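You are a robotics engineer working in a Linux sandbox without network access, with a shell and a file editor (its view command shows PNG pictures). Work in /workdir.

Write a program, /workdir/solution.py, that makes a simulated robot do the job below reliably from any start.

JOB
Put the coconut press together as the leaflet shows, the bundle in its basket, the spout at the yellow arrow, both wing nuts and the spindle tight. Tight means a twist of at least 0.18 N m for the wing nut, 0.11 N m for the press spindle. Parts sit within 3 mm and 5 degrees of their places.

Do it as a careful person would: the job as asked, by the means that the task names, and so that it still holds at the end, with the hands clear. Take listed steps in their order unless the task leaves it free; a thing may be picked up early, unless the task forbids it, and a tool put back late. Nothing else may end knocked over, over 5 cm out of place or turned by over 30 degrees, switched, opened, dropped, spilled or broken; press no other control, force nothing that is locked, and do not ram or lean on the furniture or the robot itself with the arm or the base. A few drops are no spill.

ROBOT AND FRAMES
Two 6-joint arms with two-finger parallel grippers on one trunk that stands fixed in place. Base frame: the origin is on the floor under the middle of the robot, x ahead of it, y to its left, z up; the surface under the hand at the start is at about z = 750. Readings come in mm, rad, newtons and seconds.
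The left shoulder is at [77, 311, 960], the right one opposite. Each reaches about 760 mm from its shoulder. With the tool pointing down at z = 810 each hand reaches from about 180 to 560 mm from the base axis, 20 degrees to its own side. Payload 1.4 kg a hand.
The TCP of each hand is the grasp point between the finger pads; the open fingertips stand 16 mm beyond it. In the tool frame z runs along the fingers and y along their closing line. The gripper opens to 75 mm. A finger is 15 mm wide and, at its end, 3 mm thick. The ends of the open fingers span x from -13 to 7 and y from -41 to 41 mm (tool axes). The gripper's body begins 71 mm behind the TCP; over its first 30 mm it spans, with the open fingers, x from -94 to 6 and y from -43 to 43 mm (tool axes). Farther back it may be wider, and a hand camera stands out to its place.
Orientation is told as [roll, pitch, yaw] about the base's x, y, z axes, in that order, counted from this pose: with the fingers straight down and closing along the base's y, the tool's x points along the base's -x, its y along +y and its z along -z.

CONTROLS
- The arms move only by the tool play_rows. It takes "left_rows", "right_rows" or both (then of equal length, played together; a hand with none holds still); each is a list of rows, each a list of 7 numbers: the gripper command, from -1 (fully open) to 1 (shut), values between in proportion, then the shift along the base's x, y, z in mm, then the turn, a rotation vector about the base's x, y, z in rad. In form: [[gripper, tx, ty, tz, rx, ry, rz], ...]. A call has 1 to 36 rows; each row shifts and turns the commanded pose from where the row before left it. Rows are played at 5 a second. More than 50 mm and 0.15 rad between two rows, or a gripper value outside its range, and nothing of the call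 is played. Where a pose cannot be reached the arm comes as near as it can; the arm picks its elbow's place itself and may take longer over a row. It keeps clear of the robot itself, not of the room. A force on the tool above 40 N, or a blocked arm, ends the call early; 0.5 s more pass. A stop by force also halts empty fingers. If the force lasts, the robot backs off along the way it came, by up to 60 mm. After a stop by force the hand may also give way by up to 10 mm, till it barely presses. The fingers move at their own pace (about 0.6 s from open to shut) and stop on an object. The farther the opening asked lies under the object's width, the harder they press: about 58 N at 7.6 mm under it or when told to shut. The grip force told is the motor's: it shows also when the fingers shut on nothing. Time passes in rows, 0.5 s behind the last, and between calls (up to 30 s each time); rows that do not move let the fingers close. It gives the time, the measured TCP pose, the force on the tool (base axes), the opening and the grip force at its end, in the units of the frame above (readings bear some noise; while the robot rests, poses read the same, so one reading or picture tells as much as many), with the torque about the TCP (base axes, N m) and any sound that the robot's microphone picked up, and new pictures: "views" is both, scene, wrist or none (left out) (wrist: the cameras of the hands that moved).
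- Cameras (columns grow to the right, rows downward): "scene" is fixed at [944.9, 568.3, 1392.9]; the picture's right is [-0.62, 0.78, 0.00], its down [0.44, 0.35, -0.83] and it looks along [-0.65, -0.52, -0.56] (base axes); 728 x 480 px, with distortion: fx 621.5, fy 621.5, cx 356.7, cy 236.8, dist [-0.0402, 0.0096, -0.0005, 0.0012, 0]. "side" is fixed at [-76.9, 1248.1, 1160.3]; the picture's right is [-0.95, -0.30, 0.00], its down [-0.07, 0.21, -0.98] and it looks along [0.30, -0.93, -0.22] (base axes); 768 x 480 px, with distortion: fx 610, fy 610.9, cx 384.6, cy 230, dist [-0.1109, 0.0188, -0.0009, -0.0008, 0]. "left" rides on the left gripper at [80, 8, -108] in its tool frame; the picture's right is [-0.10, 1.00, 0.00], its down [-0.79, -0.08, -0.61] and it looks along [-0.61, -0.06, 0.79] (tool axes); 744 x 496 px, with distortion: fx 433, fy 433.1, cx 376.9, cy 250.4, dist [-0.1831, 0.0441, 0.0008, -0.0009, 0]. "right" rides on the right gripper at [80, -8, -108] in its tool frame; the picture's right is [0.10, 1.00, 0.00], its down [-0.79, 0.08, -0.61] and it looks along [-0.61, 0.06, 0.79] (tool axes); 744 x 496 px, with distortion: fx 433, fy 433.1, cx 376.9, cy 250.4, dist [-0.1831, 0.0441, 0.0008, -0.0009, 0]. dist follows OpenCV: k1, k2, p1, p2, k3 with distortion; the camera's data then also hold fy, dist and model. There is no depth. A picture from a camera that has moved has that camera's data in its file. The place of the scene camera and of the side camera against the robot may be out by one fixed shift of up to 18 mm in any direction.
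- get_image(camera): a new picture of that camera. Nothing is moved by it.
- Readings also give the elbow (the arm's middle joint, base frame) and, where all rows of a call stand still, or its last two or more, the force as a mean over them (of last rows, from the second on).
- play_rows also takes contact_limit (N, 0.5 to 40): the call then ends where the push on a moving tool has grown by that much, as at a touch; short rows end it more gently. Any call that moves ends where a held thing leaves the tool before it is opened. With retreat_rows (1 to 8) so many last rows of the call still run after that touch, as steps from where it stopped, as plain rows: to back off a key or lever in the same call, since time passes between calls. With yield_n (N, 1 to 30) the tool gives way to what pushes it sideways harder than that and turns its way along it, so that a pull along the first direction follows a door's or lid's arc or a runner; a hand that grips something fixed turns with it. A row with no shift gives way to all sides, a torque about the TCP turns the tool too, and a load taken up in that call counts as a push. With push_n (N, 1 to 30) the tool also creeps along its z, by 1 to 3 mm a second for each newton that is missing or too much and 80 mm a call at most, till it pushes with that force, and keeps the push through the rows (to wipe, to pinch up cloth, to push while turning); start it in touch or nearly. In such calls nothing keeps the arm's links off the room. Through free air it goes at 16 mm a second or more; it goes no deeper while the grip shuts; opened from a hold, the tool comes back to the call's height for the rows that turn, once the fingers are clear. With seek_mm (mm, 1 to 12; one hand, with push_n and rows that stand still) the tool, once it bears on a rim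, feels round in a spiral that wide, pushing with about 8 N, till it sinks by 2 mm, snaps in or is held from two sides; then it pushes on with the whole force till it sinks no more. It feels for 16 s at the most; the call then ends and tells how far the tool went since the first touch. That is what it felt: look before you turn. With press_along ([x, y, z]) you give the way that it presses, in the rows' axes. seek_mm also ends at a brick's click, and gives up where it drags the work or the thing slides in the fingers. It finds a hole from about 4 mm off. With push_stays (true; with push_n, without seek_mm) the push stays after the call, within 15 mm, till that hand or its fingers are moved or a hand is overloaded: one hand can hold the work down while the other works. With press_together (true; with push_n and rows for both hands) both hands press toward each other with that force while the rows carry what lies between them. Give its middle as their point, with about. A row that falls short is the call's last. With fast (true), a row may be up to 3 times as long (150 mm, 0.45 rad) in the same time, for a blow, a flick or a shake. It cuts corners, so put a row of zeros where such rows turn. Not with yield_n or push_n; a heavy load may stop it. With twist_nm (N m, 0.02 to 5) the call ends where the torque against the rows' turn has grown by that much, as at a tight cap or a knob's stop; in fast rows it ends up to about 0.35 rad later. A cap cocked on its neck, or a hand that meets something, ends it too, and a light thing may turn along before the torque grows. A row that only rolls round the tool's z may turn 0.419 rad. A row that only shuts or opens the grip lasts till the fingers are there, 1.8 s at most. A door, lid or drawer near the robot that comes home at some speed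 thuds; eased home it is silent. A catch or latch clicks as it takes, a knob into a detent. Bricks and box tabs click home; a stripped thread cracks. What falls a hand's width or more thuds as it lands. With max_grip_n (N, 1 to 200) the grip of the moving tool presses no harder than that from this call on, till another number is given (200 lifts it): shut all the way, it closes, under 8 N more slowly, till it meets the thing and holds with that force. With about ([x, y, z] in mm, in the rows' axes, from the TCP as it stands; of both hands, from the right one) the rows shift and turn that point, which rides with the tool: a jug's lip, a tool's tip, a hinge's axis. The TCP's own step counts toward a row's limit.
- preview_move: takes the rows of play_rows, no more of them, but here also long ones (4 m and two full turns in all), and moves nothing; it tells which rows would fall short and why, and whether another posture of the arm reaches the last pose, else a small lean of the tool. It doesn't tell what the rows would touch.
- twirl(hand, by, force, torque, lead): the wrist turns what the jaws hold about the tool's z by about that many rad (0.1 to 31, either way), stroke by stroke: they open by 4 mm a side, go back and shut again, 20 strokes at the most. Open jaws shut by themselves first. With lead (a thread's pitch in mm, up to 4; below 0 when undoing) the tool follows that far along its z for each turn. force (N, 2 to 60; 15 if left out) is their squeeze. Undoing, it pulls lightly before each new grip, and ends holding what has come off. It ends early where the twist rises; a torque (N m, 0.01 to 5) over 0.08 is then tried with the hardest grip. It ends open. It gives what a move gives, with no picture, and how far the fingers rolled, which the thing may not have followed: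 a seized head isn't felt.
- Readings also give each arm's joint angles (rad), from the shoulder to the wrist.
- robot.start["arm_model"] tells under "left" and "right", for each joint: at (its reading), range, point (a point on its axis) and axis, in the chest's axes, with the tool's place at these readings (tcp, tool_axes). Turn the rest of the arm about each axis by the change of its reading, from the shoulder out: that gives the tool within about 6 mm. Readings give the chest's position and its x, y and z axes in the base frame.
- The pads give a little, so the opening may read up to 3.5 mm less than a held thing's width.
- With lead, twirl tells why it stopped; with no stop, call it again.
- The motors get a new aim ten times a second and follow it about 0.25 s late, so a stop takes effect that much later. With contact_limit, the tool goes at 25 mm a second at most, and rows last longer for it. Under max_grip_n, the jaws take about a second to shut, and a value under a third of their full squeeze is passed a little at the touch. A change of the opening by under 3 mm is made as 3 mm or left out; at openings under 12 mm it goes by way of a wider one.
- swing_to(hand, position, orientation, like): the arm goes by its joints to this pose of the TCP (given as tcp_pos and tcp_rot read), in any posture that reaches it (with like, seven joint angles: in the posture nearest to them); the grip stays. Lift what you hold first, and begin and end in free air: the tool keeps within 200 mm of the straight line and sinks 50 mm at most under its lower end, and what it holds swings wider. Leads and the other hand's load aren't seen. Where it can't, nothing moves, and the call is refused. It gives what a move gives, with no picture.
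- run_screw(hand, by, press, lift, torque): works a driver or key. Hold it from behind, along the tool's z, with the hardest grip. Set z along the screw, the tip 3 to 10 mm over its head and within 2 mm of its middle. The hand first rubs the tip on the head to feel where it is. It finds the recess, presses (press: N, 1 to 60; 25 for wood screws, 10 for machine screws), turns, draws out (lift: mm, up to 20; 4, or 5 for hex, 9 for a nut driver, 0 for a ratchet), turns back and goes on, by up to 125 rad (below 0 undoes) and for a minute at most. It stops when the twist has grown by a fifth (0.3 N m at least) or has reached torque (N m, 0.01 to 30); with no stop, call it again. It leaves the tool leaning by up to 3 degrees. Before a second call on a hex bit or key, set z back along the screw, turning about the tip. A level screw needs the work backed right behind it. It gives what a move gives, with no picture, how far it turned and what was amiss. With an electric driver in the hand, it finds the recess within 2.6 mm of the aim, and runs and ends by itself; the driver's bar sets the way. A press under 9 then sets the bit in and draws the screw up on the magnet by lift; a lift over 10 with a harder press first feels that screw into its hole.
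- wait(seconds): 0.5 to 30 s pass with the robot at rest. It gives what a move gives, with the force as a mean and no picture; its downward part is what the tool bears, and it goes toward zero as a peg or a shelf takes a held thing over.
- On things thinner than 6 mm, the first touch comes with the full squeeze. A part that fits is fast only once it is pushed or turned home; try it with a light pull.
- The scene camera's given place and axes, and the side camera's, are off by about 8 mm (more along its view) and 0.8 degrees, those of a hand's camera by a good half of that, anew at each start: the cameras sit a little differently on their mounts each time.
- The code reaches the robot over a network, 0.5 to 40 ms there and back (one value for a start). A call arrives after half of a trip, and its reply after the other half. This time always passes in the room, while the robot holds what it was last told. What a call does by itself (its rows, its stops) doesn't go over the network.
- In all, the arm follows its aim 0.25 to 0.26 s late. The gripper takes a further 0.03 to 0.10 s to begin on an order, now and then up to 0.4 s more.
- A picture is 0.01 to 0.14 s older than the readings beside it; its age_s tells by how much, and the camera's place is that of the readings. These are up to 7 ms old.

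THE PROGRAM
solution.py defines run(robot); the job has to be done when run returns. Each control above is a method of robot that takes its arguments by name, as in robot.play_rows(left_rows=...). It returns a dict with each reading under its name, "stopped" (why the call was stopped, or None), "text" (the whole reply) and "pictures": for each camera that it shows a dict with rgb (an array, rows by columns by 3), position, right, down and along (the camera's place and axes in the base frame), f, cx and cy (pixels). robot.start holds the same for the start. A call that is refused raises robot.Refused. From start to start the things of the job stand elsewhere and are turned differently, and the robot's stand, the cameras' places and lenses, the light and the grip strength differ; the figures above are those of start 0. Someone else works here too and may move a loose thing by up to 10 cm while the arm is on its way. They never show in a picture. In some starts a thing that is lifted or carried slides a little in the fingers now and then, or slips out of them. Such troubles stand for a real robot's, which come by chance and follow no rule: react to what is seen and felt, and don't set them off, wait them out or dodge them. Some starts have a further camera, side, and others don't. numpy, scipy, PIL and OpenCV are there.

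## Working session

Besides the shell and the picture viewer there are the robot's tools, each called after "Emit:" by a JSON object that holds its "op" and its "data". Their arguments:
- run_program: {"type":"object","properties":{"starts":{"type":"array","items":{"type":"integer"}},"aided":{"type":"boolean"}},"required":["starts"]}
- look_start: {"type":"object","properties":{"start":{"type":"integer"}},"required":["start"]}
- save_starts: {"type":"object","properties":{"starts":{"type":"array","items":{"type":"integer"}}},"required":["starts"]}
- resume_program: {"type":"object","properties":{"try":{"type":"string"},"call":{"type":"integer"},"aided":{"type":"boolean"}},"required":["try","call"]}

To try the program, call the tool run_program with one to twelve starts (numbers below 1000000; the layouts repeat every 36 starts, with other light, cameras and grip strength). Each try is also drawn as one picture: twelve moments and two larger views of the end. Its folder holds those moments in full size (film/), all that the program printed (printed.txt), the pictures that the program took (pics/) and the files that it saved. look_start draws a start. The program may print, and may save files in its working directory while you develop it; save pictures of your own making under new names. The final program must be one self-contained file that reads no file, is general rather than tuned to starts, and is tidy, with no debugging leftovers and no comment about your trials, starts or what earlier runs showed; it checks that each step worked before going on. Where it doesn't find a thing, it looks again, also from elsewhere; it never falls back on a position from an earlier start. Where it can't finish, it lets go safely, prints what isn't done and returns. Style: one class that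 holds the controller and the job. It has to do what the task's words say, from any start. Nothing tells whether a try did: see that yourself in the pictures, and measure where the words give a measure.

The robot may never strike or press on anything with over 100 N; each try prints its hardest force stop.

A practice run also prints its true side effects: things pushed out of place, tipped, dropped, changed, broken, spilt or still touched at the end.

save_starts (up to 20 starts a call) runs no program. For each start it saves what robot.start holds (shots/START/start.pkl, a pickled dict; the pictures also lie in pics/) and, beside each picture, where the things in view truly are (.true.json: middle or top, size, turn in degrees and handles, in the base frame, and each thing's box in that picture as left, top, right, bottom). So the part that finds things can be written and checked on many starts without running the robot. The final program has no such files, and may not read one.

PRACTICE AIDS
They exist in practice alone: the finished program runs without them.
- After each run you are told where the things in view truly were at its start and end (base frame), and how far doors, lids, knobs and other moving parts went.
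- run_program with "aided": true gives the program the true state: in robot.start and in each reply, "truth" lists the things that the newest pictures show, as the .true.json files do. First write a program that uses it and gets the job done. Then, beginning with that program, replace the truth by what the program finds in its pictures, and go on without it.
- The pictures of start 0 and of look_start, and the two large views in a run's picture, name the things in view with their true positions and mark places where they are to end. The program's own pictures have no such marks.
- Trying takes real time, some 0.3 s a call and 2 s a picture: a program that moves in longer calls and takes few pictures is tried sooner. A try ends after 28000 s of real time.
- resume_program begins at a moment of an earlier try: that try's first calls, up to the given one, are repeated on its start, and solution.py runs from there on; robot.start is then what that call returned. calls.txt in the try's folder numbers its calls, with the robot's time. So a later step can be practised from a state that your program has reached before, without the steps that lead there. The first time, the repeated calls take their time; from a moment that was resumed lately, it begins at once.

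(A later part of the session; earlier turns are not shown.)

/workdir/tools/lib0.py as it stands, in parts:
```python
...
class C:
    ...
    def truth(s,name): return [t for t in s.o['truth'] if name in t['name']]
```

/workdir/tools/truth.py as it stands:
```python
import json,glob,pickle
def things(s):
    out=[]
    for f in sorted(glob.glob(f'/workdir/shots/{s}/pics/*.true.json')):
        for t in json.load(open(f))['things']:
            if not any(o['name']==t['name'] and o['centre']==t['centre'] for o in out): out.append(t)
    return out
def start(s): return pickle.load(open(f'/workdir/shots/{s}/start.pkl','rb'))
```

View /workdir/tmp/a.png

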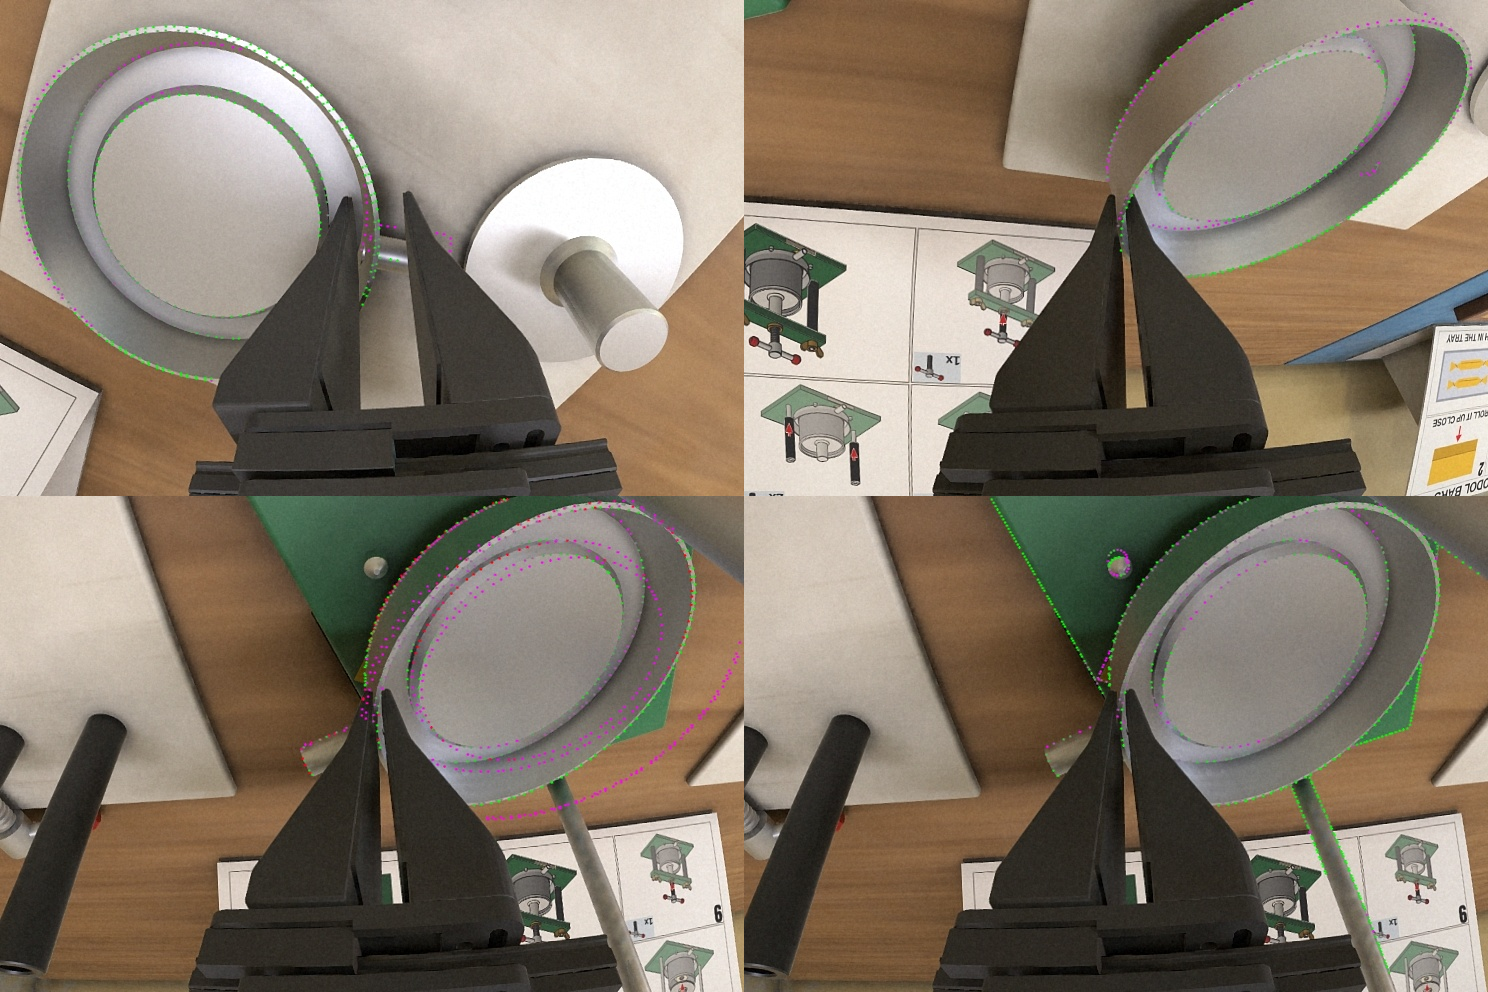

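Emit:
{"op": "run_program", "data": {"starts": [25,26,28,29,30,31,32,33,34,35,1,10], "aided": true}}

```text
start 25: the program ran to its end; ended at 1386 s after 852 calls; force stops 0; side effects: none; picture: runs/026_start25/film.png
truly, at the start (base frame, mm): press base middle [400.0, 4.0, 830.0], turned 21.0 degrees; spouted drip pan middle [461.0, 281.0, 770.0], turned -161.0 degrees; punched press basket middle [309.0, 257.0, 795.0], turned -91.0 degrees; grated coconut bundle middle [231.0, 362.0, 782.0], turned -94.0 degrees; pressing plate middle [413.0, 402.0, 783.0], turned -91.0 degrees; spacer tube middle [451.0, -186.0, 815.0], turned -89.0 degrees; spacer tube middle [452.0, -246.0, 815.0], turned -89.0 degrees; cross beam middle [327.0, -407.0, 770.0], turned -177.0 degrees; wing nut middle [308.0, -210.0, 770.0], turned 29.0 degrees; wing nut middle [364.0, -278.0, 770.0], turned 133.0 degrees; press spindle middle [496.0, -285.0, 768.0], turned 91.0 degrees; coconut press parts board middle [396.0, 320.0, 754.0], turned -91.0 degrees; coconut press parts board middle [362.0, -272.0, 769.0], turned -89.0 degrees; coconut press leaflet middle [694.0, 39.0, 883.0], turned -90.0 degrees
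truly, at the end (base frame, mm): press base middle [400.0, 4.0, 830.0], turned 21.0 degrees; spouted drip pan middle [406.0, -8.0, 777.0], turned 22.0 degrees; punched press basket middle [401.0, 3.0, 806.0], turned -74.0 degrees; grated coconut bundle middle [402.0, 5.0, 800.0], turned -4.0 degrees; pressing plate middle [400.0, 4.0, 851.0], turned -155.0 degrees; spacer tube middle [322.0, -26.0, 822.0], turned -47.0 degrees; spacer tube middle [480.0, 36.0, 822.0], turned -112.0 degrees; cross beam middle [400.0, 4.0, 891.0], turned -159.0 degrees; wing nut middle [321.0, -26.0, 909.0], turned 61.0 degrees; wing nut middle [480.0, 35.0, 909.0], turned 147.0 degrees; press spindle middle [400.0, 4.0, 919.0], turned 141.0 degrees; coconut press parts board middle [396.0, 320.0, 754.0], turned -91.0 degrees; coconut press parts board middle [362.0, -272.0, 769.0], turned -89.0 degrees
The press is together and tight.

start 26: the program ran to its end; ended at 1080 s after 677 calls; force stops 0; side effects: none; picture: runs/026_start26/film.png
truly, at the start (base frame, mm): press base middle [358.0, 44.0, 830.0], turned -173.0 degrees; spouted drip pan middle [438.0, 300.0, 770.0], turned 54.0 degrees; punched press basket middle [241.0, 298.0, 795.0], turned 175.0 degrees; grated coconut bundle middle [233.0, 447.0, 784.0], turned 174.0 degrees; pressing plate middle [426.0, 461.0, 783.0], turned 9.0 degrees; spacer tube middle [471.0, -169.0, 815.0], turned -86.0 degrees; spacer tube middle [475.0, -229.0, 815.0], turned -86.0 degrees; cross beam middle [329.0, -223.0, 770.0], turned -108.0 degrees; wing nut middle [201.0, -245.0, 759.0], turned 102.0 degrees; wing nut middle [292.0, -393.0, 770.0], turned 59.0 degrees; press spindle middle [508.0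, -384.0, 767.0], turned -123.0 degrees; coconut press parts board middle [375.0, 337.0, 754.0], turned -90.0 degrees; coconut press parts board middle [387.0, -260.0, 769.0], turned -86.0 degrees; coconut press leaflet middle [676.0, -29.0, 883.0], turned -91.0 degrees
truly, at the end (base frame, mm): press base middle [358.0, 44.0, 830.0], turned -173.0 degrees; spouted drip pan middle [357.0, 57.0, 777.0], turned -173.0 degrees; punched press basket middle [359.0, 44.0, 806.0], turned -134.0 degrees; grated coconut bundle middle [358.0, 45.0, 800.0], turned 99.0 degrees; pressing plate middle [358.0, 43.0, 851.0], turned 135.0 degrees; spacer tube middle [274.0, 34.0, 822.0], turned -101.0 degrees; spacer tube middle [443.0, 55.0, 822.0], turned -73.0 degrees; cross beam middle [359.0, 44.0, 891.0], turned -173.0 degrees; wing nut middle [362.0, 415.0, 767.0], turned 102.0 degrees; wing nut middle [274.0, 33.0, 909.0], turned 46.0 degrees; press spindle middle [508.0, -384.0, 767.0], turned -123.0 degrees; coconut press parts board middle [375.0, 337.0, 754.0], turned -90.0 degrees; coconut press parts board middle [387.0, -260.0, 769.0], turned -86.0 degrees
Stopped because the second nut could not be picked up.
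Not done: basket, second nut, spindle.

start 28: the program ran to its end; ended at 1389 s after 842 calls; force stops 0; side effects: none; picture: runs/026_start28/film.png
truly, at the start (base frame, mm): press base middle [439.0, 23.0, 830.0], turned -24.0 degrees; spouted drip pan middle [525.0, 293.0, 770.0], turned -159.0 degrees; punched press basket middle [375.0, 264.0, 795.0], turned -89.0 degrees; grated coconut bundle middle [350.0, 360.0, 784.0], turned -86.0 degrees; pressing plate middle [326.0, 478.0, 782.0], turned -67.0 degrees; spacer tube middle [490.0, -160.0, 815.0], turned -90.0 degrees; spacer tube middle [490.0, -220.0, 815.0], turned -90.0 degrees; cross beam middle [385.0, -245.0, 770.0], turned -90.0 degrees; wing nut middle [436.0, -217.0, 770.0], turned -88.0 degrees; wing nut middle [262.0, -342.0, 770.0], turned -75.0 degrees; press spindle middle [542.0, -274.0, 768.0], turned 107.0 degrees; coconut press parts board middle [459.0, 330.0, 754.0], turned -89.0 degrees; coconut press parts board middle [400.0, -245.0, 769.0], turned -90.0 degrees
truly, at the end (base frame, mm): press base middle [439.0, 22.0, 830.0], turned -24.0 degrees; spouted drip pan middle [433.0, 10.0, 777.0], turned -22.0 degrees; punched press basket middle [438.0, 22.0, 806.0], turned 29.0 degrees; grated coconut bundle middle [439.0, 22.0, 800.0], turned -88.0 degrees; pressing plate middle [440.0, 22.0, 851.0], turned -168.0 degrees; spacer tube middle [362.0, 57.0, 822.0], turned -142.0 degrees; spacer tube middle [517.0, -11.0, 822.0], turned 171.0 degrees; cross beam middle [439.0, 23.0, 891.0], turned -24.0 degrees; wing nut middle [517.0, -12.0, 909.0], turned 159.0 degrees; wing nut middle [361.0, 57.0, 909.0], turned -16.0 degrees; press spindle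 middle [439.0, 23.0, 919.0], turned 155.0 degrees; coconut press parts board middle [459.0, 330.0, 754.0], turned -89.0 degrees; coconut press parts board middle [399.0, -245.0, 769.0], turned -90.0 degrees
The press is together and tight.

start 29: the program ran to its end; ended at 1321 s after 801 calls; force stops 0; side effects: none; picture: runs/026_start29/film.png
truly, at the start (base frame, mm): press base middle [394.0, 10.0, 830.0], turned -170.0 degrees; spouted drip pan middle [532.0, 247.0, 770.0], turned -158.0 degrees; punched press basket middle [358.0, 222.0, 795.0], turned -103.0 degrees; grated coconut bundle middle [316.0, 400.0, 784.0], turned 75.0 degrees; pressing plate middle [478.0, 366.0, 783.0], turned -88.0 degrees; spacer tube middle [544.0, -176.0, 815.0], turned -95.0 degrees; spacer tube middle [538.0, -236.0, 815.0], turned -95.0 degrees; cross beam middle [434.0, -320.0, 770.0], turned -112.0 degrees; wing nut middle [316.0, -244.0, 770.0], turned -141.0 degrees; wing nut middle [339.0, -372.0, 770.0], turned -133.0 degrees; press spindle middle [539.0, -300.0, 769.0], turned 53.0 degrees; coconut press parts board middle [465.0, 284.0, 754.0], turned -88.0 degrees; coconut press parts board middle [447.0, -253.0, 769.0], turned -95.0 degrees
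truly, at the end (base frame, mm): press base middle [394.0, 10.0, 830.0], turned -170.0 degrees; spouted drip pan middle [393.0, 22.0, 777.0], turned -171.0 degrees; punched press basket middle [396.0, 10.0, 806.0], turned 41.0 degrees; grated coconut bundle middle [394.0, 9.0, 800.0], turned 90.0 degrees; pressing plate middle [395.0, 10.0, 851.0], turned -41.0 degrees; spacer tube middle [478.0, 25.0, 822.0], turned -33.0 degrees; spacer tube middle [310.0, -4.0, 822.0], turned -140.0 degrees; cross beam middle [395.0, 10.0, 891.0], turned -170.0 degrees; wing nut middle [478.0, 24.0, 909.0], turned -104.0 degrees; wing nut middle [310.0, -5.0, 909.0], turned -159.0 degrees; press spindle middle [395.0, 10.0, 919.0], turned 160.0 degrees; coconut press parts board middle [465.0, 284.0, 754.0], turned -88.0 degrees; coconut press parts board middle [447.0, -253.0, 769.0], turned -95.0 degrees
The press is together and tight.

start 30: the program ran to its end; ended at 1786 s after 1142 calls; force stops 0; side effects: none; picture: runs/026_start30/film.png
truly, at the start (base frame, mm): press base middle [430.0, -62.0, 830.0], turned -59.0 degrees; spouted drip pan middle [435.0, 183.0, 770.0], turned -162.0 degrees; punched press basket middle [243.0, 217.0, 795.0], turned -47.0 degrees; grated coconut bundle middle [226.0, 338.0, 784.0], turned -5.0 degrees; pressing plate middle [385.0, 348.0, 783.0], turned 1.0 degrees; spacer tube middle [450.0, -276.0, 815.0], turned -91.0 degrees; spacer tube middle [449.0, -336.0, 815.0], turned -91.0 degrees; cross beam middle [343.0, -359.0, 770.0], turned -91.0 degrees; wing nut middle [256.0, -264.0, 770.0], turned 17.0 degrees; wing nut middle [398.0, -415.0, 770.0], turned -134.0 degrees; press spindle middle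 [540.0, -315.0, 765.0], turned -57.0 degrees; coconut press parts board middle [370.0, 223.0, 754.0], turned -92.0 degrees; coconut press parts board middle [358.0, -359.0, 769.0], turned -91.0 degrees; coconut press leaflet middle [685.0, -35.0, 883.0], turned -85.0 degrees
truly, at the end (base frame, mm): press base middle [430.0, -62.0, 830.0], turned -59.0 degrees; spouted drip pan middle [420.0, -68.0, 777.0], turned -58.0 degrees; punched press basket middle [430.0, -62.0, 806.0], turned -41.0 degrees; grated coconut bundle middle [430.0, -64.0, 800.0], turned 178.0 degrees; pressing plate middle [430.0, -63.0, 851.0], turned 66.0 degrees; spacer tube middle [474.0, -134.0, 822.0], turned -80.0 degrees; spacer tube middle [386.0, 11.0, 822.0], turned -5.0 degrees; cross beam middle [429.0, -61.0, 891.0], turned -59.0 degrees; wing nut middle [386.0, 11.0, 909.0], turned 70.0 degrees; wing nut middle [474.0, -135.0, 909.0], turned -79.0 degrees; press spindle middle [429.0, -61.0, 919.0], turned 61.0 degrees; coconut press parts board middle [358.0, -359.0, 769.0], turned -91.0 degrees; coconut press parts board middle [370.0, 223.0, 754.0], turned -92.0 degrees
Not done: first tube.

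start 31: the program ran to its end; ended at 2093 s after 1305 calls; force stops 0; side effects: none; picture: runs/026_start31/film.png
truly, at the start (base frame, mm): press base middle [561.0, -71.0, 830.0], turned 9.0 degrees; spouted drip pan middle [540.0, 180.0, 770.0], turned 111.0 degrees; punched press basket middle [377.0, 87.0, 794.0], turned 4.0 degrees; grated coconut bundle middle [361.0, 287.0, 784.0], turned 119.0 degrees; pressing plate middle [537.0, 387.0, 782.0], turned -143.0 degrees; spacer tube middle [549.0, -306.0, 815.0], turned -77.0 degrees; spacer tube middle [563.0, -365.0, 815.0], turned -77.0 degrees; cross beam middle [452.0, -351.0, 770.0], turned -101.0 degrees; wing nut middle [358.0, -428.0, 770.0], turned -75.0 degrees; wing nut middle [428.0, -504.0, 770.0], turned -8.0 degrees; press spindle middle [615.0, -477.0, 769.0], turned 8.0 degrees; coconut press parts board middle [475.0, 237.0, 754.0], turned -90.0 degrees; coconut press parts board middle [481.0, -409.0, 769.0], turned -77.0 degrees
truly, at the end (base frame, mm): press base middle [498.0, -77.0, 830.0], turned 10.0 degrees; spouted drip pan middle [498.0, -89.0, 777.0], turned 8.0 degrees; punched press basket middle [497.0, -76.0, 806.0], turned 30.0 degrees; grated coconut bundle middle [495.0, -77.0, 800.0], turned -71.0 degrees; pressing plate middle [496.0, -76.0, 851.0], turned 68.0 degrees; spacer tube middle [582.0, -63.0, 822.0], turned -104.0 degrees; spacer tube middle [414.0, -91.0, 822.0], turned -11.0 degrees; cross beam middle [498.0, -77.0, 891.0], turned 9.0 degrees; wing nut middle [581.0, -63.0, 909.0], turned -72.0 degrees; wing nut middle [414.0, -91.0, 909.0], turned 20.0 degrees; press spindle middle [498.0, -77.0, 919.0], turned 99.0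 degrees; coconut press parts board middle [481.0, -409.0, 769.0], turned -77.0 degrees; coconut press parts board middle [475.0, 237.0, 754.0], turned -90.0 degrees
The press is together and tight.

start 32: the program ran to its end; ended at 522 s after 327 calls; force stops 0; side effects: none; picture: runs/026_start32/film.png
truly, at the start (base frame, mm): press base middle [568.0, -4.0, 830.0], turned -1.0 degrees; spouted drip pan middle [568.0, 260.0, 770.0], turned -55.0 degrees; punched press basket middle [360.0, 193.0, 794.0], turned 133.0 degrees; grated coconut bundle middle [337.0, 453.0, 784.0], turned 69.0 degrees; pressing plate middle [490.0, 419.0, 783.0], turned -90.0 degrees; spacer tube middle [565.0, -177.0, 815.0], turned -90.0 degrees; spacer tube middle [565.0, -237.0, 815.0], turned -90.0 degrees; cross beam middle [636.0, -307.0, 769.0], turned -81.0 degrees; wing nut middle [292.0, -127.0, 760.0], turned -84.0 degrees; wing nut middle [407.0, -311.0, 770.0], turned 0.0 degrees; press spindle middle [535.0, -346.0, 769.0], turned -166.0 degrees; coconut press parts board middle [475.0, 337.0, 754.0], turned -90.0 degrees; coconut press parts board middle [475.0, -262.0, 769.0], turned -90.0 degrees
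truly, at the end (base frame, mm): press base middle [485.0, -9.0, 830.0], turned -9.0 degrees; spouted drip pan middle [483.0, -20.0, 777.0], turned -9.0 degrees; punched press basket middle [485.0, -7.0, 806.0], turned -125.0 degrees; grated coconut bundle middle [485.0, -9.0, 800.0], turned 46.0 degrees; pressing plate middle [484.0, -7.0, 851.0], turned -69.0 degrees; spacer tube middle [569.0, -22.0, 822.0], turned -105.0 degrees; spacer tube middle [401.0, 5.0, 822.0], turned -105.0 degrees; cross beam middle [636.0, -307.0, 769.0], turned -81.0 degrees; wing nut middle [292.0, -127.0, 760.0], turned -84.0 degrees; wing nut middle [407.0, -311.0, 770.0], turned 0.0 degrees; press spindle middle [535.0, -346.0, 769.0], turned -166.0 degrees; coconut press parts board middle [475.0, 337.0, 754.0], turned -90.0 degrees; coconut press parts board middle [475.0, -262.0, 769.0], turned -90.0 degrees
Stopped because no hand can take the beam.
Not done: beam, first nut, second nut, spindle.

start 33: the program ran to its end; ended at 1628 s after 1014 calls; force stops 0; side effects: none; picture: runs/026_start33/film.png
truly, at the start (base frame, mm): press base middle [442.0, -59.0, 830.0], turned 125.0 degrees; spouted drip pan middle [533.0, 229.0, 770.0], turned -159.0 degrees; punched press basket middle [347.0, 185.0, 795.0], turned -166.0 degrees; grated coconut bundle middle [352.0, 347.0, 784.0], turned 105.0 degrees; pressing plate middle [479.0, 348.0, 783.0], turned -89.0 degrees; spacer tube middle [568.0, -291.0, 815.0], turned -96.0 degrees; spacer tube middle [561.0, -351.0, 815.0], turned -96.0 degrees; cross beam middle [595.0, -498.0, 770.0], turned 23.0 degrees; wing nut middle [362.0, -231.0, 770.0], turned 108.0 degrees; wing nut middle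 [334.0, -372.0, 770.0], turned -134.0 degrees; press spindle middle [620.0, -359.0, 767.0], turned -95.0 degrees; coconut press parts board middle [469.0, -366.0, 769.0], turned -96.0 degrees; coconut press parts board middle [466.0, 266.0, 754.0], turned -89.0 degrees
truly, at the end (base frame, mm): press base middle [442.0, -59.0, 830.0], turned 124.0 degrees; spouted drip pan middle [452.0, -51.0, 777.0], turned 124.0 degrees; punched press basket middle [443.0, -58.0, 806.0], turned -98.0 degrees; grated coconut bundle middle [444.0, -61.0, 800.0], turned 88.0 degrees; pressing plate middle [442.0, -59.0, 851.0], turned -41.0 degrees; spacer tube middle [395.0, 11.0, 822.0], turned -150.0 degrees; spacer tube middle [491.0, -129.0, 822.0], turned -154.0 degrees; cross beam middle [442.0, -59.0, 891.0], turned -56.0 degrees; wing nut middle [490.0, -129.0, 909.0], turned 124.0 degrees; wing nut middle [394.0, 11.0, 909.0], turned -111.0 degrees; press spindle middle [442.0, -59.0, 919.0], turned -176.0 degrees; coconut press parts board middle [469.0, -366.0, 769.0], turned -96.0 degrees; coconut press parts board middle [466.0, 266.0, 754.0], turned -89.0 degrees
The press is together and tight.

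start 34: the program ran to its end; ended at 1877 s after 1204 calls; force stops 0; side effects: none; picture: runs/026_start34/film.png
truly, at the start (base frame, mm): press base middle [507.0, 9.0, 830.0], turned 80.0 degrees; spouted drip pan middle [538.0, 253.0, 770.0], turned 75.0 degrees; punched press basket middle [311.0, 275.0, 795.0], turned 13.0 degrees; grated coconut bundle middle [333.0, 478.0, 782.0], turned 155.0 degrees; pressing plate middle [497.0, 447.0, 783.0], turned 57.0 degrees; spacer tube middle [514.0, -186.0, 815.0], turned -84.0 degrees; spacer tube middle [520.0, -245.0, 815.0], turned -84.0 degrees; cross beam middle [552.0, -407.0, 770.0], turned 56.0 degrees; wing nut middle [292.0, -132.0, 759.0], turned -170.0 degrees; wing nut middle [287.0, -326.0, 770.0], turned 2.0 degrees; press spindle middle [477.0, -239.0, 769.0], turned 6.0 degrees; coconut press parts board middle [437.0, 334.0, 754.0], turned -88.0 degrees; coconut press parts board middle [433.0, -280.0, 769.0], turned -84.0 degrees
truly, at the end (base frame, mm): press base middle [507.0, 9.0, 830.0], turned 80.0 degrees; spouted drip pan middle [520.0, 6.0, 777.0], turned 81.0 degrees; punched press basket middle [507.0, 9.0, 806.0], turned -109.0 degrees; grated coconut bundle middle [507.0, 10.0, 800.0], turned 49.0 degrees; pressing plate middle [505.0, 9.0, 851.0], turned -16.0 degrees; spacer tube middle [493.0, -75.0, 822.0], turned -143.0 degrees; spacer tube middle [522.0, 93.0, 822.0], turned -95.0 degrees; cross beam middle [507.0, 9.0, 891.0], turned 80.0 degrees; wing nut middle [493.0, -75.0, 909.0], turned 29.0 degrees; wing nut middle [522.0, 92.0, 909.0], turned -9.0 degrees; press spindle middle [507.0, 9.0, 919.0], turned 140.0 degrees; coconut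 press parts board middle [437.0, 334.0, 754.0], turned -88.0 degrees; coconut press parts board middle [433.0, -280.0, 769.0], turned -84.0 degrees
The press is together and tight.

start 35: the program ran to its end; ended at 1308 s after 778 calls; force stops 0; side effects: none; picture: runs/026_start35/film.png
truly, at the start (base frame, mm): press base middle [400.0, -38.0, 830.0], turned 165.0 degrees; spouted drip pan middle [506.0, 196.0, 770.0], turned -165.0 degrees; punched press basket middle [316.0, 185.0, 795.0], turned 157.0 degrees; grated coconut bundle middle [362.0, 352.0, 784.0], turned 55.0 degrees; pressing plate middle [467.0, 321.0, 783.0], turned -95.0 degrees; spacer tube middle [502.0, -235.0, 815.0], turned -94.0 degrees; spacer tube middle [497.0, -295.0, 815.0], turned -94.0 degrees; cross beam middle [391.0, -312.0, 770.0], turned -94.0 degrees; wing nut middle [298.0, -304.0, 770.0], turned 50.0 degrees; wing nut middle [295.0, -449.0, 766.0], turned -66.0 degrees; press spindle middle [559.0, -330.0, 767.0], turned -30.0 degrees; coconut press parts board middle [406.0, -313.0, 769.0], turned -94.0 degrees; coconut press parts board middle [444.0, 241.0, 754.0], turned -95.0 degrees
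truly, at the end (base frame, mm): press base middle [400.0, -38.0, 830.0], turned 165.0 degrees; spouted drip pan middle [403.0, -26.0, 777.0], turned 165.0 degrees; punched press basket middle [399.0, -37.0, 806.0], turned -89.0 degrees; grated coconut bundle middle [400.0, -38.0, 800.0], turned 136.0 degrees; pressing plate middle [400.0, -36.0, 851.0], turned -72.0 degrees; spacer tube middle [318.0, -15.0, 822.0], turned -141.0 degrees; spacer tube middle [483.0, -59.0, 822.0], turned -91.0 degrees; cross beam middle [401.0, -38.0, 891.0], turned 165.0 degrees; wing nut middle [318.0, -16.0, 909.0], turned 115.0 degrees; wing nut middle [482.0, -59.0, 909.0], turned -10.0 degrees; press spindle middle [401.0, -38.0, 919.0], turned -163.0 degrees; coconut press parts board middle [406.0, -313.0, 769.0], turned -94.0 degrees; coconut press parts board middle [444.0, 241.0, 754.0], turned -95.0 degrees
Not done: second tube, second nut.

start 1: the program ran to its end; ended at 578 s after 342 calls; force stops 0; side effects: none; picture: runs/026_start1/film.png
truly, at the start (base frame, mm): press base middle [356.0, -33.0, 830.0], turned -84.0 degrees; spouted drip pan middle [407.0, 287.0, 770.0], turned -151.0 degrees; punched press basket middle [273.0, 178.0, 795.0], turned -81.0 degrees; grated coconut bundle middle [243.0, 351.0, 784.0], turned -161.0 degrees; pressing plate middle [339.0, 399.0, 783.0], turned -81.0 degrees; spacer tube middle [417.0, -246.0, 815.0], turned -92.0 degrees; spacer tube middle [415.0, -306.0, 815.0], turned -92.0 degrees; cross beam middle [230.0, -457.0, 770.0], turned -172.0 degrees; wing nut middle [293.0, -266.0, 770.0], turned 88.0 degrees; wing nut middle [183.0, -366.0, 770.0], turned 52.0 degrees; press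 spindle middle [484.0, -303.0, 766.0], turned -68.0 degrees; coconut press parts board middle [324.0, -328.0, 769.0], turned -92.0 degrees; coconut press parts board middle [336.0, 315.0, 754.0], turned -81.0 degrees; coconut press leaflet middle [650.0, 17.0, 883.0], turned -92.0 degrees
truly, at the end (base frame, mm): press base middle [356.0, -33.0, 830.0], turned -84.0 degrees; spouted drip pan middle [344.0, -34.0, 777.0], turned -84.0 degrees; punched press basket middle [357.0, -32.0, 806.0], turned 106.0 degrees; grated coconut bundle middle [357.0, -32.0, 800.0], turned -83.0 degrees; pressing plate middle [356.0, -32.0, 851.0], turned -108.0 degrees; spacer tube middle [365.0, -117.0, 822.0], turned -178.0 degrees; spacer tube middle [348.0, 52.0, 822.0], turned -132.0 degrees; cross beam middle [356.0, -32.0, 891.0], turned -85.0 degrees; wing nut middle [293.0, -266.0, 770.0], turned 88.0 degrees; wing nut middle [183.0, -366.0, 770.0], turned 52.0 degrees; press spindle middle [484.0, -303.0, 766.0], turned -68.0 degrees; coconut press parts board middle [324.0, -328.0, 769.0], turned -92.0 degrees; coconut press parts board middle [336.0, 315.0, 754.0], turned -81.0 degrees
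Stopped because the first nut could not be picked up.
Not done: plate, first tube, first nut, second nut, spindle.

start 10: the program ran to its end; ended at 1506 s after 921 calls; force stops 0; side effects: none; picture: runs/026_start10/film.png
truly, at the start (base frame, mm): press base middle [482.0, -29.0, 830.0], turned -15.0 degrees; spouted drip pan middle [579.0, 242.0, 770.0], turned 62.0 degrees; punched press basket middle [397.0, 217.0, 795.0], turned -60.0 degrees; grated coconut bundle middle [408.0, 368.0, 784.0], turned 113.0 degrees; pressing plate middle [531.0, 397.0, 783.0], turned -83.0 degrees; spacer tube middle [615.0, -226.0, 815.0], turned -90.0 degrees; spacer tube middle [615.0, -286.0, 815.0], turned -90.0 degrees; cross beam middle [436.0, -342.0, 770.0], turned -94.0 degrees; wing nut middle [343.0, -280.0, 760.0], turned 85.0 degrees; wing nut middle [378.0, -366.0, 770.0], turned -106.0 degrees; press spindle middle [591.0, -427.0, 769.0], turned 71.0 degrees; coconut press parts board middle [526.0, 314.0, 754.0], turned -83.0 degrees; coconut press parts board middle [525.0, -311.0, 769.0], turned -90.0 degrees
truly, at the end (base frame, mm): press base middle [482.0, -29.0, 830.0], turned -15.0 degrees; spouted drip pan middle [478.0, -41.0, 777.0], turned -15.0 degrees; punched press basket middle [482.0, -29.0, 806.0], turned -136.0 degrees; grated coconut bundle middle [484.0, -29.0, 800.0], turned 156.0 degrees; pressing plate middle [481.0, -28.0, 851.0], turned 170.0 degrees; spacer tube middle [400.0, -7.0, 822.0], turned -96.0 degrees; spacer tube middle [564.0, -51.0, 822.0], turned -21.0 degrees; cross beam middle [481.0, -30.0, 891.0], turned 165.0 degrees; wing nut middle [399.0, -7.0, 909.0], turned -92.0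 degrees; wing nut middle [564.0, -51.0, 909.0], turned -98.0 degrees; press spindle middle [481.0, -30.0, 919.0], turned 108.0 degrees; coconut press parts board middle [526.0, 314.0, 754.0], turned -83.0 degrees; coconut press parts board middle [525.0, -311.0, 769.0], turned -90.0 degrees
Not done: first nut, second nut.
```

```bash
cd /workdir; for s in 25 26 28 29 30 31 32 33 34 35 1 10; do echo -n "$s: "; grep "=====" runs/026_start$s/log.txt | awk '{printf "%s:%d(%d) ", substr($NF,1,3), $2, $1}'; tail -1 runs/026_start$s/log.txt; grep -E " lose " runs/026_start$s/log.txt | cut -c1-150 | head -5; done; grep -h "TEXT" runs/026_*/log.txt | sed 's/.*TEXT//' | cut -c1-150 | sed 's/[0-9.]\+/N/g; s/left\|right/S/g' | cut -c1-120 | sort | uniq -c | sort -rn | head -20
```

```text
25: pan:80(28) bas:134(63) bun:185(99) pla:283(150) tub:332(183) tub:424(251) bea:573(363) nut:614(394) nut:939(595) spi:1171(720)  852 1385.6 cpu 169.15904185
26: pan:87(33) bas:189(101) bun:232(133) pla:299(180) tub:349(215) tub:392(246) bea:438(279) nut:571(385) nut:787(503)  677 1079.7 cpu 136.972878636
28: pan:78(28) bas:130(55) bun:173(85) pla:240(131) tub:285(161) tub:340(197) bea:401(234) nut:502(304) nut:902(566) spi:1127(688)  842 1389.2 cpu 140.129047839
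  52  122.8 lose pan => [([433.0, 10.0, 777.0], 0)] cpu0.0
  94  198.1 lose bundle => [([351.0, 360.0, 784.0], 0)] cpu0.0
 699 1147.6 lose spindle => [([481.0, -255.0, 769.0], 86)] cpu0.0
29: pan:85(30) bas:136(67) bun:188(104) pla:245(145) tub:293(179) tub:351(220) bea:410(260) nut:464(300) nut:689(417) spi:1071(649)  801 1321.3 cpu 131.432052833
30: pan:81(28) bas:346(194) bun:494(316) pla:578(380) tub:629(416) tub:676(450) bea:723(483) nut:849(566) nut:1178(774) spi:1508(979) 1142 1785.8 cpu 171.742784361
  56  130.1 lose pan => [([443.0, 178.0, 770.0], 0)] cpu0.0
31: pan:85(30) bas:189(99) bun:391(221) pla:797(487) tub:900(545) tub:981(606) bea:1039(644) nut:1088(679) nut:1527(968) spi:1767(1103) 1305 2092.9 cpu 230.795795993
 115  223.3 lose base => [([509.0, -77.0, 830.0], 0)] cpu0.0
 224  399.2 lose base => [([509.0, -77.0, 830.0], 0)] cpu0.0
32: pan:78(28) bas:160(78) bun:244(137) pla:317(187) tub:364(222) tub:439(277) bea:509(323)  327  521.5 cpu 80.143647716
33: pan:77(28) bas:117(55) bun:165(87) pla:229(134) tub:281(172) tub:335(209) bea:400(249) nut:491(306) nut:933(587) spi:1386(873) 1014 1627.6 cpu 153.947847265
34: pan:77(28) bas:130(61) bun:193(101) pla:258(148) tub:317(188) tub:376(228) bea:427(260) nut:545(347) nut:904(557) spi:1598(1035) 1204 1877.1 cpu 155.780393604
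35: pan:85(32) bas:123(61) bun:168(92) pla:227(134) tub:274(164) tub:322(198) bea:380(237) nut:442(279) nut:706(417) spi:1072(642)  778 1308.3 cpu 126.14674327
1: pan:87(32) bas:146(69) bun:206(103) pla:268(148) tub:316(181) tub:366(214) bea:429(255) nut:504(310)  342  578.3 cpu 94.400836699
10: pan:85(30) bas:132(60) bun:173(90) pla:234(135) tub:283(168) tub:342(207) bea:407(249) nut:501(315) nut:886(548) spi:1192(729)  921 1506.4 cpu 129.588220116
     59  play_rows stopped in row N (S hand): the torque grew by the amount asked; the commanded pose is now the measured one
     10  play_rows S hand out of reach, approached as far as the arm can: row N (row N: the arm would meet the robot's body; sho
      4  play_rows stopped in row N (S hand): the held thing S the tool; the commanded pose is now the measured one
```

```bash
cd /workdir; tools/lg 026_start26 503 677 | grep -v travel | head -50; tools/lg 026_start1/ 310 342 2>/dev/null | head -5; grep -v " see " runs/026_start1/log.txt | tail -32 | cut -c1-230 | head -16
```

```text
 503  787.4 screw first nut => True cpu11.3
 503  787.4 TRUTH [358.0, 44.0, 830.0] -173.0 plate[ 0 1 101] y-52 t0 bundle[ 0 -1 50] y-88 t0 pan[ -1 -13 27] y0 t0 tube[85 0 72] y72 t0 tube[-86 -1 72] y100 t0 nut[ 85 1 159] y-141 t0 bask
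 503  787.4 ===== second nut
 506  795.9 plan_grip second nut => right m0.00 tcp[-0.  5.  7.] z[-0.31 -0.06 -0.95] x[-0.93 -0.2   0.31] stop[ 429. -174.  774.] cpu1.4
 511  802.9 take right second nut => (True, 'F[ 2.6 -1.2  5. ] M[ 0.11 -0.02 -0.04] o48.5', '[-0.4 3.0 0.7 -0.2 -0.5 0.5]') cpu0.3
 513  804.6 check_load right => lean 126.3 o48.5 cpu0.1
 515  807.5 check_load right => lean 127.8 o48.5 cpu0.1
 520  813.4 put_down right => None cpu0.2
 522  815.9 plan_grip second nut => left m0.00 tcp[ 2. 18.  6.] z[ 0.53 -0.25 -0.81] x[0.44 0.9  0.01] stop[470. 385. 774.] cpu1.3
 528  829.3 take left second nut => (True, 'F[-1.3  4.   0.8] M[-0.05 -0.01 -0.01] o12.2', '[0.6 -1.5 1.3 -0.3 -0.6 -0.0]') cpu0.4
 530  831.2 check_load left => lean 124.5 o12.2 cpu0.1
 532  838.6 check_load left => lean 126.3 o12.2 cpu0.0
 537  844.5 put_down left => None cpu0.7
 539  847.5 plan_grip second nut => left m0.00 tcp[ 2. 18.  6.] z[-0.01  0.6  -0.8 ] x[-1.   -0.01  0.01] stop[481. 343. 774.] cpu1.3
 545  856.6 take left second nut => (True, 'F[-2.8  1.2  0.3] M[ 0.01  0.02 -0.05] o12.2', '[0.4 -0.5 2.4 0.0 0.1 0.4]') cpu0.2
 547  858.5 check_load left => lean 127.2 o12.2 cpu0.1
 549  860.2 check_load left => lean 129.4 o12.2 cpu0.0
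 554  866.5 put_down left => None cpu0.2
 556  870.2 plan_grip second nut => left m0.00 tcp[ 2. 18.  6.] z[-0.02  0.59 -0.81] x[-1.   -0.    0.02] stop[ 384. -268.  774.] cpu1.4
 561  878.9 take left second nut => (True, 'F[-1.  -0.1 -0.2] M[0.   0.02 0.04] o12.6', '[0.3 -1.3 -1.3 0.5 0.3 -0.3]') cpu0.2
 563  880.8 check_load left => lean 130.3 o12.6 cpu0.1
 566  889.9 check_load left => lean 125.6 o12.6 cpu0.0
 571  895.8 put_down left => None cpu0.5
 574  904.8 plan_grip second nut => left m0.00 tcp[-1. 18.  6.] z[ 0.08 -0.62 -0.78] x[ 0.92  0.34 -0.18] stop[ 355. -237.  774.] cpu1.3
 581  920.1 take left second nut => (True, 'F[-0.7  0.9  0.4] M[-0.01 -0.02 -0.06] o12.2', '[-1.6 -0.6 0.5 0.1 0.0 0.2]') cpu0.4
 583  922.1 check_load left => lean 127.6 o12.2 cpu0.1
 585  925.1 check_load left => lean 125.1 o12.2 cpu0.0
 590  931.0 put_down left => None cpu0.2
 593  939.2 plan_grip second nut => left m0.00 tcp[-3. 18.  6.] z[ 0.37 -0.56 -0.74] x[ 0.52  0.78 -0.34] stop[ 435. -262.  774.] cpu1.2
 599  952.4 take left second nut => (True, 'F[ 0.1 -0.6 -0.2] M[ 0.03  0.   -0.01] o12.4', '[2.5 -4.1 -0.2 0.7 0.4 0.4]') cpu0.4
 601  954.3 check_load left => lean 116.3 o12.4 cpu0.1
 603  956.6 check_load left => lean 125.4 o12.4 cpu0.0
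 608  962.5 put_down left => None cpu0.2
 611  971.7 plan_grip second nut => left m0.00 tcp[-2. 18.  6.] z[ 0.43 -0.4  -0.81] x[-0.63 -0.77  0.04] stop[ 312. -234.  774.] cpu1.4
 617  984.9 take left second nut => (True, 'F[-3.6  4.1  1.4] M[-0.04 -0.03  0.  ] o12.2', '[-1.3 3.7 1.5 -0.5 0.4 0.4]') cpu0.4
 619  986.8 check_load left => lean 119.9 o12.2 cpu0.1
 621  990.7 check_load left => lean 126.9 o12.2 cpu0.1
 626  996.6 put_down left => None cpu0.2
 629 1004.1 plan_grip second nut => left m0.00 tcp[ 1. 18.  6.] z[ 0.05 -0.62 -0.78] x[-0.98  0.11 -0.15] stop[375. 287. 774.] cpu1.3
 635 1016.7 take left second nut => (True, 'F[-1.4  3.4  0. ] M[-0.03 -0.04 -0.02] o12.2', '[2.3 1.5 0.9 -0.4 0.1 0.5]') cpu0.3
 637 1018.6 check_load left => lean 122.6 o12.2 cpu0.1
 639 1026.6 check_load left => lean 125.9 o12.2 cpu0.0
 644 1032.5 put_down left => None cpu1.3
 646 1035.4 plan_grip second nut => left m0.00 tcp[-2. 18.  6.] z[-0.25 -0.54 -0.8 ] x[-0.91  0.41  0.  ] stop[395. 283. 774.] cpu1.3
 651 1042.8 take left second nut => (True, 'F[0.  0.6 0.7] M[0.   0.04 0.  ] o12.6', '[-1.3 0.1 -2.7 -1.1 0.3 0.9]') cpu0.3
 653 1044.5 check_load left => lean 130.1 o12.6 cpu0.1
 655 1049.0 check_load left => lean 126.2 o12.6 cpu0.1
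 660 1054.7 put_down left => None cpu0.2
 662 1057.6 plan_grip second nut => left m0.00 tcp[-2. 18.  6.] z[ 0.44 -0.38 -0.81] x[-0.65 -0.76  0.01] stop[378. 425. 774.] cpu1.5
 667 1065.3 take left second nut => (True, 'F[-1.8  0.4  0.5] M[ 0.03  0.04 -0.01] o12.2', '[2.1 -0.0 -0.9 -0.4 0.7 0.5]') cpu0.2
 325  544.3 plan_grip first nut => right m0.14 tcp[-1.  0. 12.] z[-0.35 -0.45 -0.82] x[-0.51 -0.64  0.57] stopNone cpu0.2
 326  547.2 TEXT play_rows right hand out of reach, approached as far as the arm can: row 10 (row 10: the arm would meet the robot's body; short by 7.0 mm and 0.017 rad)
 326  547.2 travel r [ 207. -346.  818.] a row fell short err [10.5 2.4 11.7 0.7 -1.1 -1.8] cpu0.1
 326  547.2 take right first nut => (False, 'F[1.5 0.1 1.1] M[-0.04  0.01  0.01] o39.9', False) cpu0.1
 327  550.0 travel r [ 203. -366.  835.]  err [-1.4 -1.1 -2.0 -0.4 0.8 0.8] cpu0.1
 328  550.0 plan_grip first nut => right m0.16 tcp[-6. -0. 18.] z[-0.26 -0.34 -0.9 ] x[-0.55 -0.71  0.43] stopNone cpu0.2
 329  552.5 TEXT play_rows right hand out of reach, approached as far as the arm can: row 7 (row 7: the arm would meet the robot's body; short by 4.0 mm and 0.035 rad)
 329  552.5 travel r [ 203. -354.  829.] a row fell short err [7.5 -5.0 14.1 0.9 -0.9 -10.9] cpu0.1
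 329  552.5 take right first nut => (False, 'F[ 1.5 -0.4  1. ] M[ 0.03  0.04 -0.01] o39.9', False) cpu0.1
 330  555.2 travel r [ 200. -367.  836.]  err [-3.4 1.4 -2.4 0.0 0.7 1.0] cpu0.1
 331  555.2 plan_grip first nut => right m0.18 tcp[-6. -0. 18.] z[-0.26 -0.36 -0.9 ] x[-0.55 -0.71  0.44] stopNone cpu0.2
 332  559.0 TEXT play_rows right hand out of reach, approached as far as the arm can: row 14 (row 14: the arm would meet the robot's body; short by 10.0 mm and 0.035 rad)
 332  559.0 travel r [ 206. -347.  823.] a row fell short err [9.5 0.8 8.9 0.5 -0.6 -2.7] cpu0.1
 332  559.0 take right first nut => (False, 'F[1.4 0.  0.8] M[ 0.01  0.02 -0.03] o39.9', False) cpu0.1
 333  562.3 travel r [ 216. -369.  839.]  err [-1.1 -0.2 -0.7 -0.1 0.3 0.5] cpu0.1
 334  562.3 plan_grip first nut => right m0.15 tcp[-1.  0. 12.] z[-0.35 -0.44 -0.83] x[-0.51 -0.65  0.56] stopNone cpu0.2
```

```bash
cd /workdir/tools; python3 - <<'EOF'
import truth
for s in range(36):
    L=[(t['name'].split()[-1],t['centre'],t['tilt']) for t in truth.things(s) if t['tilt']>14 and 'spindle' not in t['name'] and 'leaflet' not in t['name']]
    N=[(t['name'].split()[-1],t['centre']) for t in truth.things(s) if t['centre'][0]<215]
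    print(s,L,N) if L or N else None
EOF
cd ..; for s in 10 34; do grep -E "plan_grip.*nut|take.*nut|check_load|put_down" runs/026_start$s/log.txt | awk '/nut/{f=1} f' | cut -c1-170 | head -14; done
```

```text
1 [] [('nut', [183.0, -366.0, 770.0])]
5 [('nut', [300.0, -119.0, 760.0], 90)] []
9 [('bundle', [295.0, 406.0, 782.0], 17)] []
10 [('nut', [343.0, -280.0, 760.0], 90)] []
12 [('nut', [232.0, -506.0, 766.0], 36)] [('nut', [206.0, -351.0, 770.0])]
15 [('bundle', [387.0, 524.0, 781.0], 15)] []
16 [('beam', [120.0, -608.0, 767.0], 16)] [('beam', [120.0, -608.0, 767.0]), ('nut', [202.0, -505.0, 770.0]), ('spindle', [202.0, -578.0, 799.0]), ('board', [188.0, -468.0, 769.0])]
18 [('bundle', [320.0, 441.0, 781.0], 17)] []
20 [('nut', [255.0, -137.0, 760.0], 90)] []
23 [('beam', [395.0, -400.0, 770.0], 16), ('nut', [361.0, -114.0, 765.0], 25)] []
24 [('bundle', [341.0, 382.0, 782.0], 19)] []
25 [('bundle', [231.0, 362.0, 782.0], 19)] []
26 [('nut', [201.0, -245.0, 759.0], 127)] [('nut', [201.0, -245.0, 759.0])]
27 [] [('bundle', [204.0, 461.0, 781.0])]
32 [('nut', [292.0, -127.0, 760.0], 90)] []
34 [('bundle', [333.0, 478.0, 782.0], 17), ('nut', [292.0, -132.0, 759.0], 127)] []
35 [('nut', [295.0, -449.0, 766.0], 42)] []
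 318  510.1 plan_grip first nut => right m0.38 tcp[-0.  5. 25.] z[ 0.55 -0.16 -0.82] x[-0.78  0.24 -0.57] stopNone cpu0.1
 324  518.5 take right first nut => (True, 'F[-0.9  0.2  0.1] M[ 0.02 -0.07 -0.03] o48.4', '[-3.3 0.8 0.3 -0.1 -0.1 -0.0]') cpu0.3
 326  520.3 check_load right => lean 1.7 o48.4 cpu0.1
 328  524.8 check_load right => lean 0.4 o48.4 cpu0.1
 550  889.2 plan_grip second nut => right m0.12 tcp[-1. 11.  6.] z[-0.01  0.2  -0.98] x[0.11 0.97 0.2 ] stop[ 429. -322.  768.] cpu1.5
 556  899.8 take right second nut => (True, 'F[-0.9 -0.7  1.1] M[0.02 0.   0.05] o12.7', '[-1.2 -1.5 0.6 0.7 -0.1 0.3]') cpu0.2
 558  901.8 check_load right => lean 90.9 o12.7 cpu0.1
 560  907.7 check_load right => lean 91.3 o12.7 cpu0.0
 565  913.8 put_down right => None cpu0.2
 567  916.5 plan_grip second nut => right m0.11 tcp[ 2. 18.  6.] z[ 0.07  0.03 -1.  ] x[-0.91 -0.41 -0.07] stop[ 436. -311.  768.] cpu1.6
 572  924.8 take right second nut => (True, 'F[-3.5  0.9  0.6] M[-0.01 -0.02 -0.04] o12.1', '[1.4 0.7 0.0 0.8 0.7 0.5]') cpu0.4
 574  926.5 check_load right => lean 94.0 o12.1 cpu0.1
 576  929.8 check_load right => lean 91.2 o12.1 cpu0.0
 581  935.9 put_down right => None cpu0.2
 350  553.9 plan_grip first nut => right m0.26 tcp[ 1.  0. 20.] z[ 0.01 -0.02 -1.  ] x[-1.   -0.03 -0.01] stop[ 331. -239.  758.] cpu1.5
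 356  563.1 take right first nut => (True, 'F[ 0.  -0.1  0.1] M[-0.05  0.03 -0.02] o18.8', '[1.0 -1.2 -0.2 -0.2 0.2 0.0]') cpu0.3
 358  564.8 check_load right => lean 1.5 o18.8 cpu0.1
 360  568.1 check_load right => lean 0.9 o18.8 cpu0.0
 365  574.2 put_down right => None cpu0.2
 367  576.3 plan_grip first nut => left m0.62 tcp[-5.  0. 18.] z[ 0.39 -0.43 -0.81] x[-0.57  0.58 -0.58] stopNone cpu0.1
 373  588.6 take left first nut => (True, 'F[-1.4  3.6  0.7] M[-0.04 -0.02  0.  ] o18.8', '[1.1 0.9 1.6 -0.4 0.2 0.0]') cpu0.4
 375  590.5 check_load left => lean 1.6 o18.8 cpu0.1
 377  595.5 check_load left => lean 0.4 o18.8 cpu0.1
 560  911.1 plan_grip second nut => left m0.00 tcp[ 2. 18.  6.] z[ 0.1  -0.59 -0.8 ] x[ 0.98  0.18 -0.01] stop[426. 378. 774.] cpu1.1
 566  925.7 take left second nut => (True, 'F[-1.   0.4  0.7] M[ 0.02 -0.01  0.01] o12.2', '[-2.3 -3.4 1.7 1.1 -0.7 0.2]') cpu0.4
 568  927.7 check_load left => lean 122.3 o12.2 cpu0.1
 570  935.7 check_load left => lean 127.3 o12.2 cpu0.0
 575  941.7 put_down left => None cpu0.3
```

```bash
cd /workdir; for s in 10 34; do grep -E "plan_grip second nut|check_load|set_in" runs/026_start$s/log.txt | awk '/second nut/{f=1} f' | cut -c1-150 | sed 's/cpu.*//' | head -22; done; python3 - <<'EOF'
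import sys; sys.path.insert(0,'/workdir/tools')
import cv2,glob,numpy as np
ims=[cv2.imread(f'/workdir/runs/026_start26/v{n:04d}.jpg') for n in range(504,530) if glob.glob(f'/workdir/runs/026_start26/v{n:04d}.jpg')]
print([n for n in range(504,530) if glob.glob(f'/workdir/runs/026_start26/v{n:04d}.jpg')])
ims=[im[60:330,200:560] for im in ims[:8]]
cv2.imwrite('/workdir/tmp/a.png',np.vstack([np.hstack(ims[:4]),np.hstack(ims[4:8])]))
EOF
```

```text
 550  889.2 plan_grip second nut => right m0.12 tcp[-1. 11.  6.] z[-0.01  0.2  -0.98] x[0.11 0.97 0.2 ] stop[ 429. -322.  768.] 
 558  901.8 check_load right => lean 90.9 o12.7 
 560  907.7 check_load right => lean 91.3 o12.7 
 567  916.5 plan_grip second nut => right m0.11 tcp[ 2. 18.  6.] z[ 0.07  0.03 -1.  ] x[-0.91 -0.41 -0.07] stop[ 436. -311.  768.] 
 574  926.5 check_load right => lean 94.0 o12.1 
 576  929.8 check_load right => lean 91.2 o12.1 
 583  937.9 plan_grip second nut => right m0.21 tcp[-0.  8. 23.] z[ 0.23  0.46 -0.86] x[0.37 0.77 0.52] stopNone 
 591  949.0 check_load right => lean 90.5 o48.4 
 593  956.2 check_load right => lean 1.0 o48.4 
 613  978.7 set_in right second nut => ('released', '[-85.7 0.5 157.1 ] y121.6 l0.6') 
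 739 1209.2 check_load right => lean 87.9 o15.2 
 741 1213.2 check_load right => lean 86.4 o15.2 
 756 1231.6 check_load right => lean 86.8 o14.9 
 758 1238.4 check_load right => lean 2.6 o14.9 
 783 1267.9 set_in right spindle => ('released', '[-0.3 -0.3 150.5] y123.3 l0.5') 
 560  911.1 plan_grip second nut => left m0.00 tcp[ 2. 18.  6.] z[ 0.1  -0.59 -0.8 ] x[ 0.98  0.18 -0.01] stop[426. 378. 774.] 
 568  927.7 check_load left => lean 122.3 o12.2 
 570  935.7 check_load left => lean 127.3 o12.2 
 577  943.9 plan_grip second nut => left m0.00 tcp[ 2. 18.  6.] z[ 0.16  0.58 -0.8 ] x[-0.96  0.27  0.01] stop[ 337. -197.  774.] 
 585  953.6 check_load left => lean 127.6 o12.2 
 587  960.7 check_load left => lean 126.4 o12.2 
 595  975.7 plan_grip second nut => left m0.04 tcp[-1. 18.  6.] z[ 0.36 -0.49 -0.79] x[ 0.66  0.73 -0.16] stop[ 407. -303.  764.] 
 604  992.6 check_load left => lean 124.2 o12.2 
 606 1000.1 check_load left => lean 36.8 o12.2 
 614 1015.2 plan_grip second nut => right m0.72 tcp[-3.  0. 19.] z[ 0.35  0.13 -0.93] x[-0.88 -0.3  -0.37] stopNone 
 621 1024.2 check_load right => lean 1.8 o19.0 
 623 1027.9 check_load right => lean 0.7 o19.0 
 643 1054.2 set_in right second nut => ('HELD', '[-84.9 -3.8 171.1 ] y-60.0 l1.0') 
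 668 1084.9 set_in right second nut => ('HELD', '[-82.3 0.8 172.4 -0] y-60.2 l2.2') 
 696 1117.5 set_in right second nut => ('HELD', '[-83.1 -2.3 176.3 -0] y-60.1 l2.6') 
 746 1179.0 set_in right second nut => ('HELD', '[-86.1 -3.0 171.9 -0] y-60.3 l2.5') 
 748 1181.8 check_load right => lean 0.1 o18.8 
 767 1204.1 set_in right second nut => ('HELD', '[-84.0 -1.3 170.7 -0] y-30.1 l0.9') 
 779 1217.8 set_in right second nut => ('HELD', '[-84.7 -1.0 173.0 -0] y-29.8 l0.5') 
 799 1241.2 set_in right second nut => ('HELD', '[-83.0 -0.4 172.3 -0] y-30.1 l0.3') 
 815 1258.6 set_in right second nut => ('HELD', '[-84.0 -1.2 173.7 -0] y-30.2 l0.6') 
 817 1260.0 check_load right => lean 0.6 o18.8 
[506, 508, 510, 513, 515, 520, 522, 525, 527]
```

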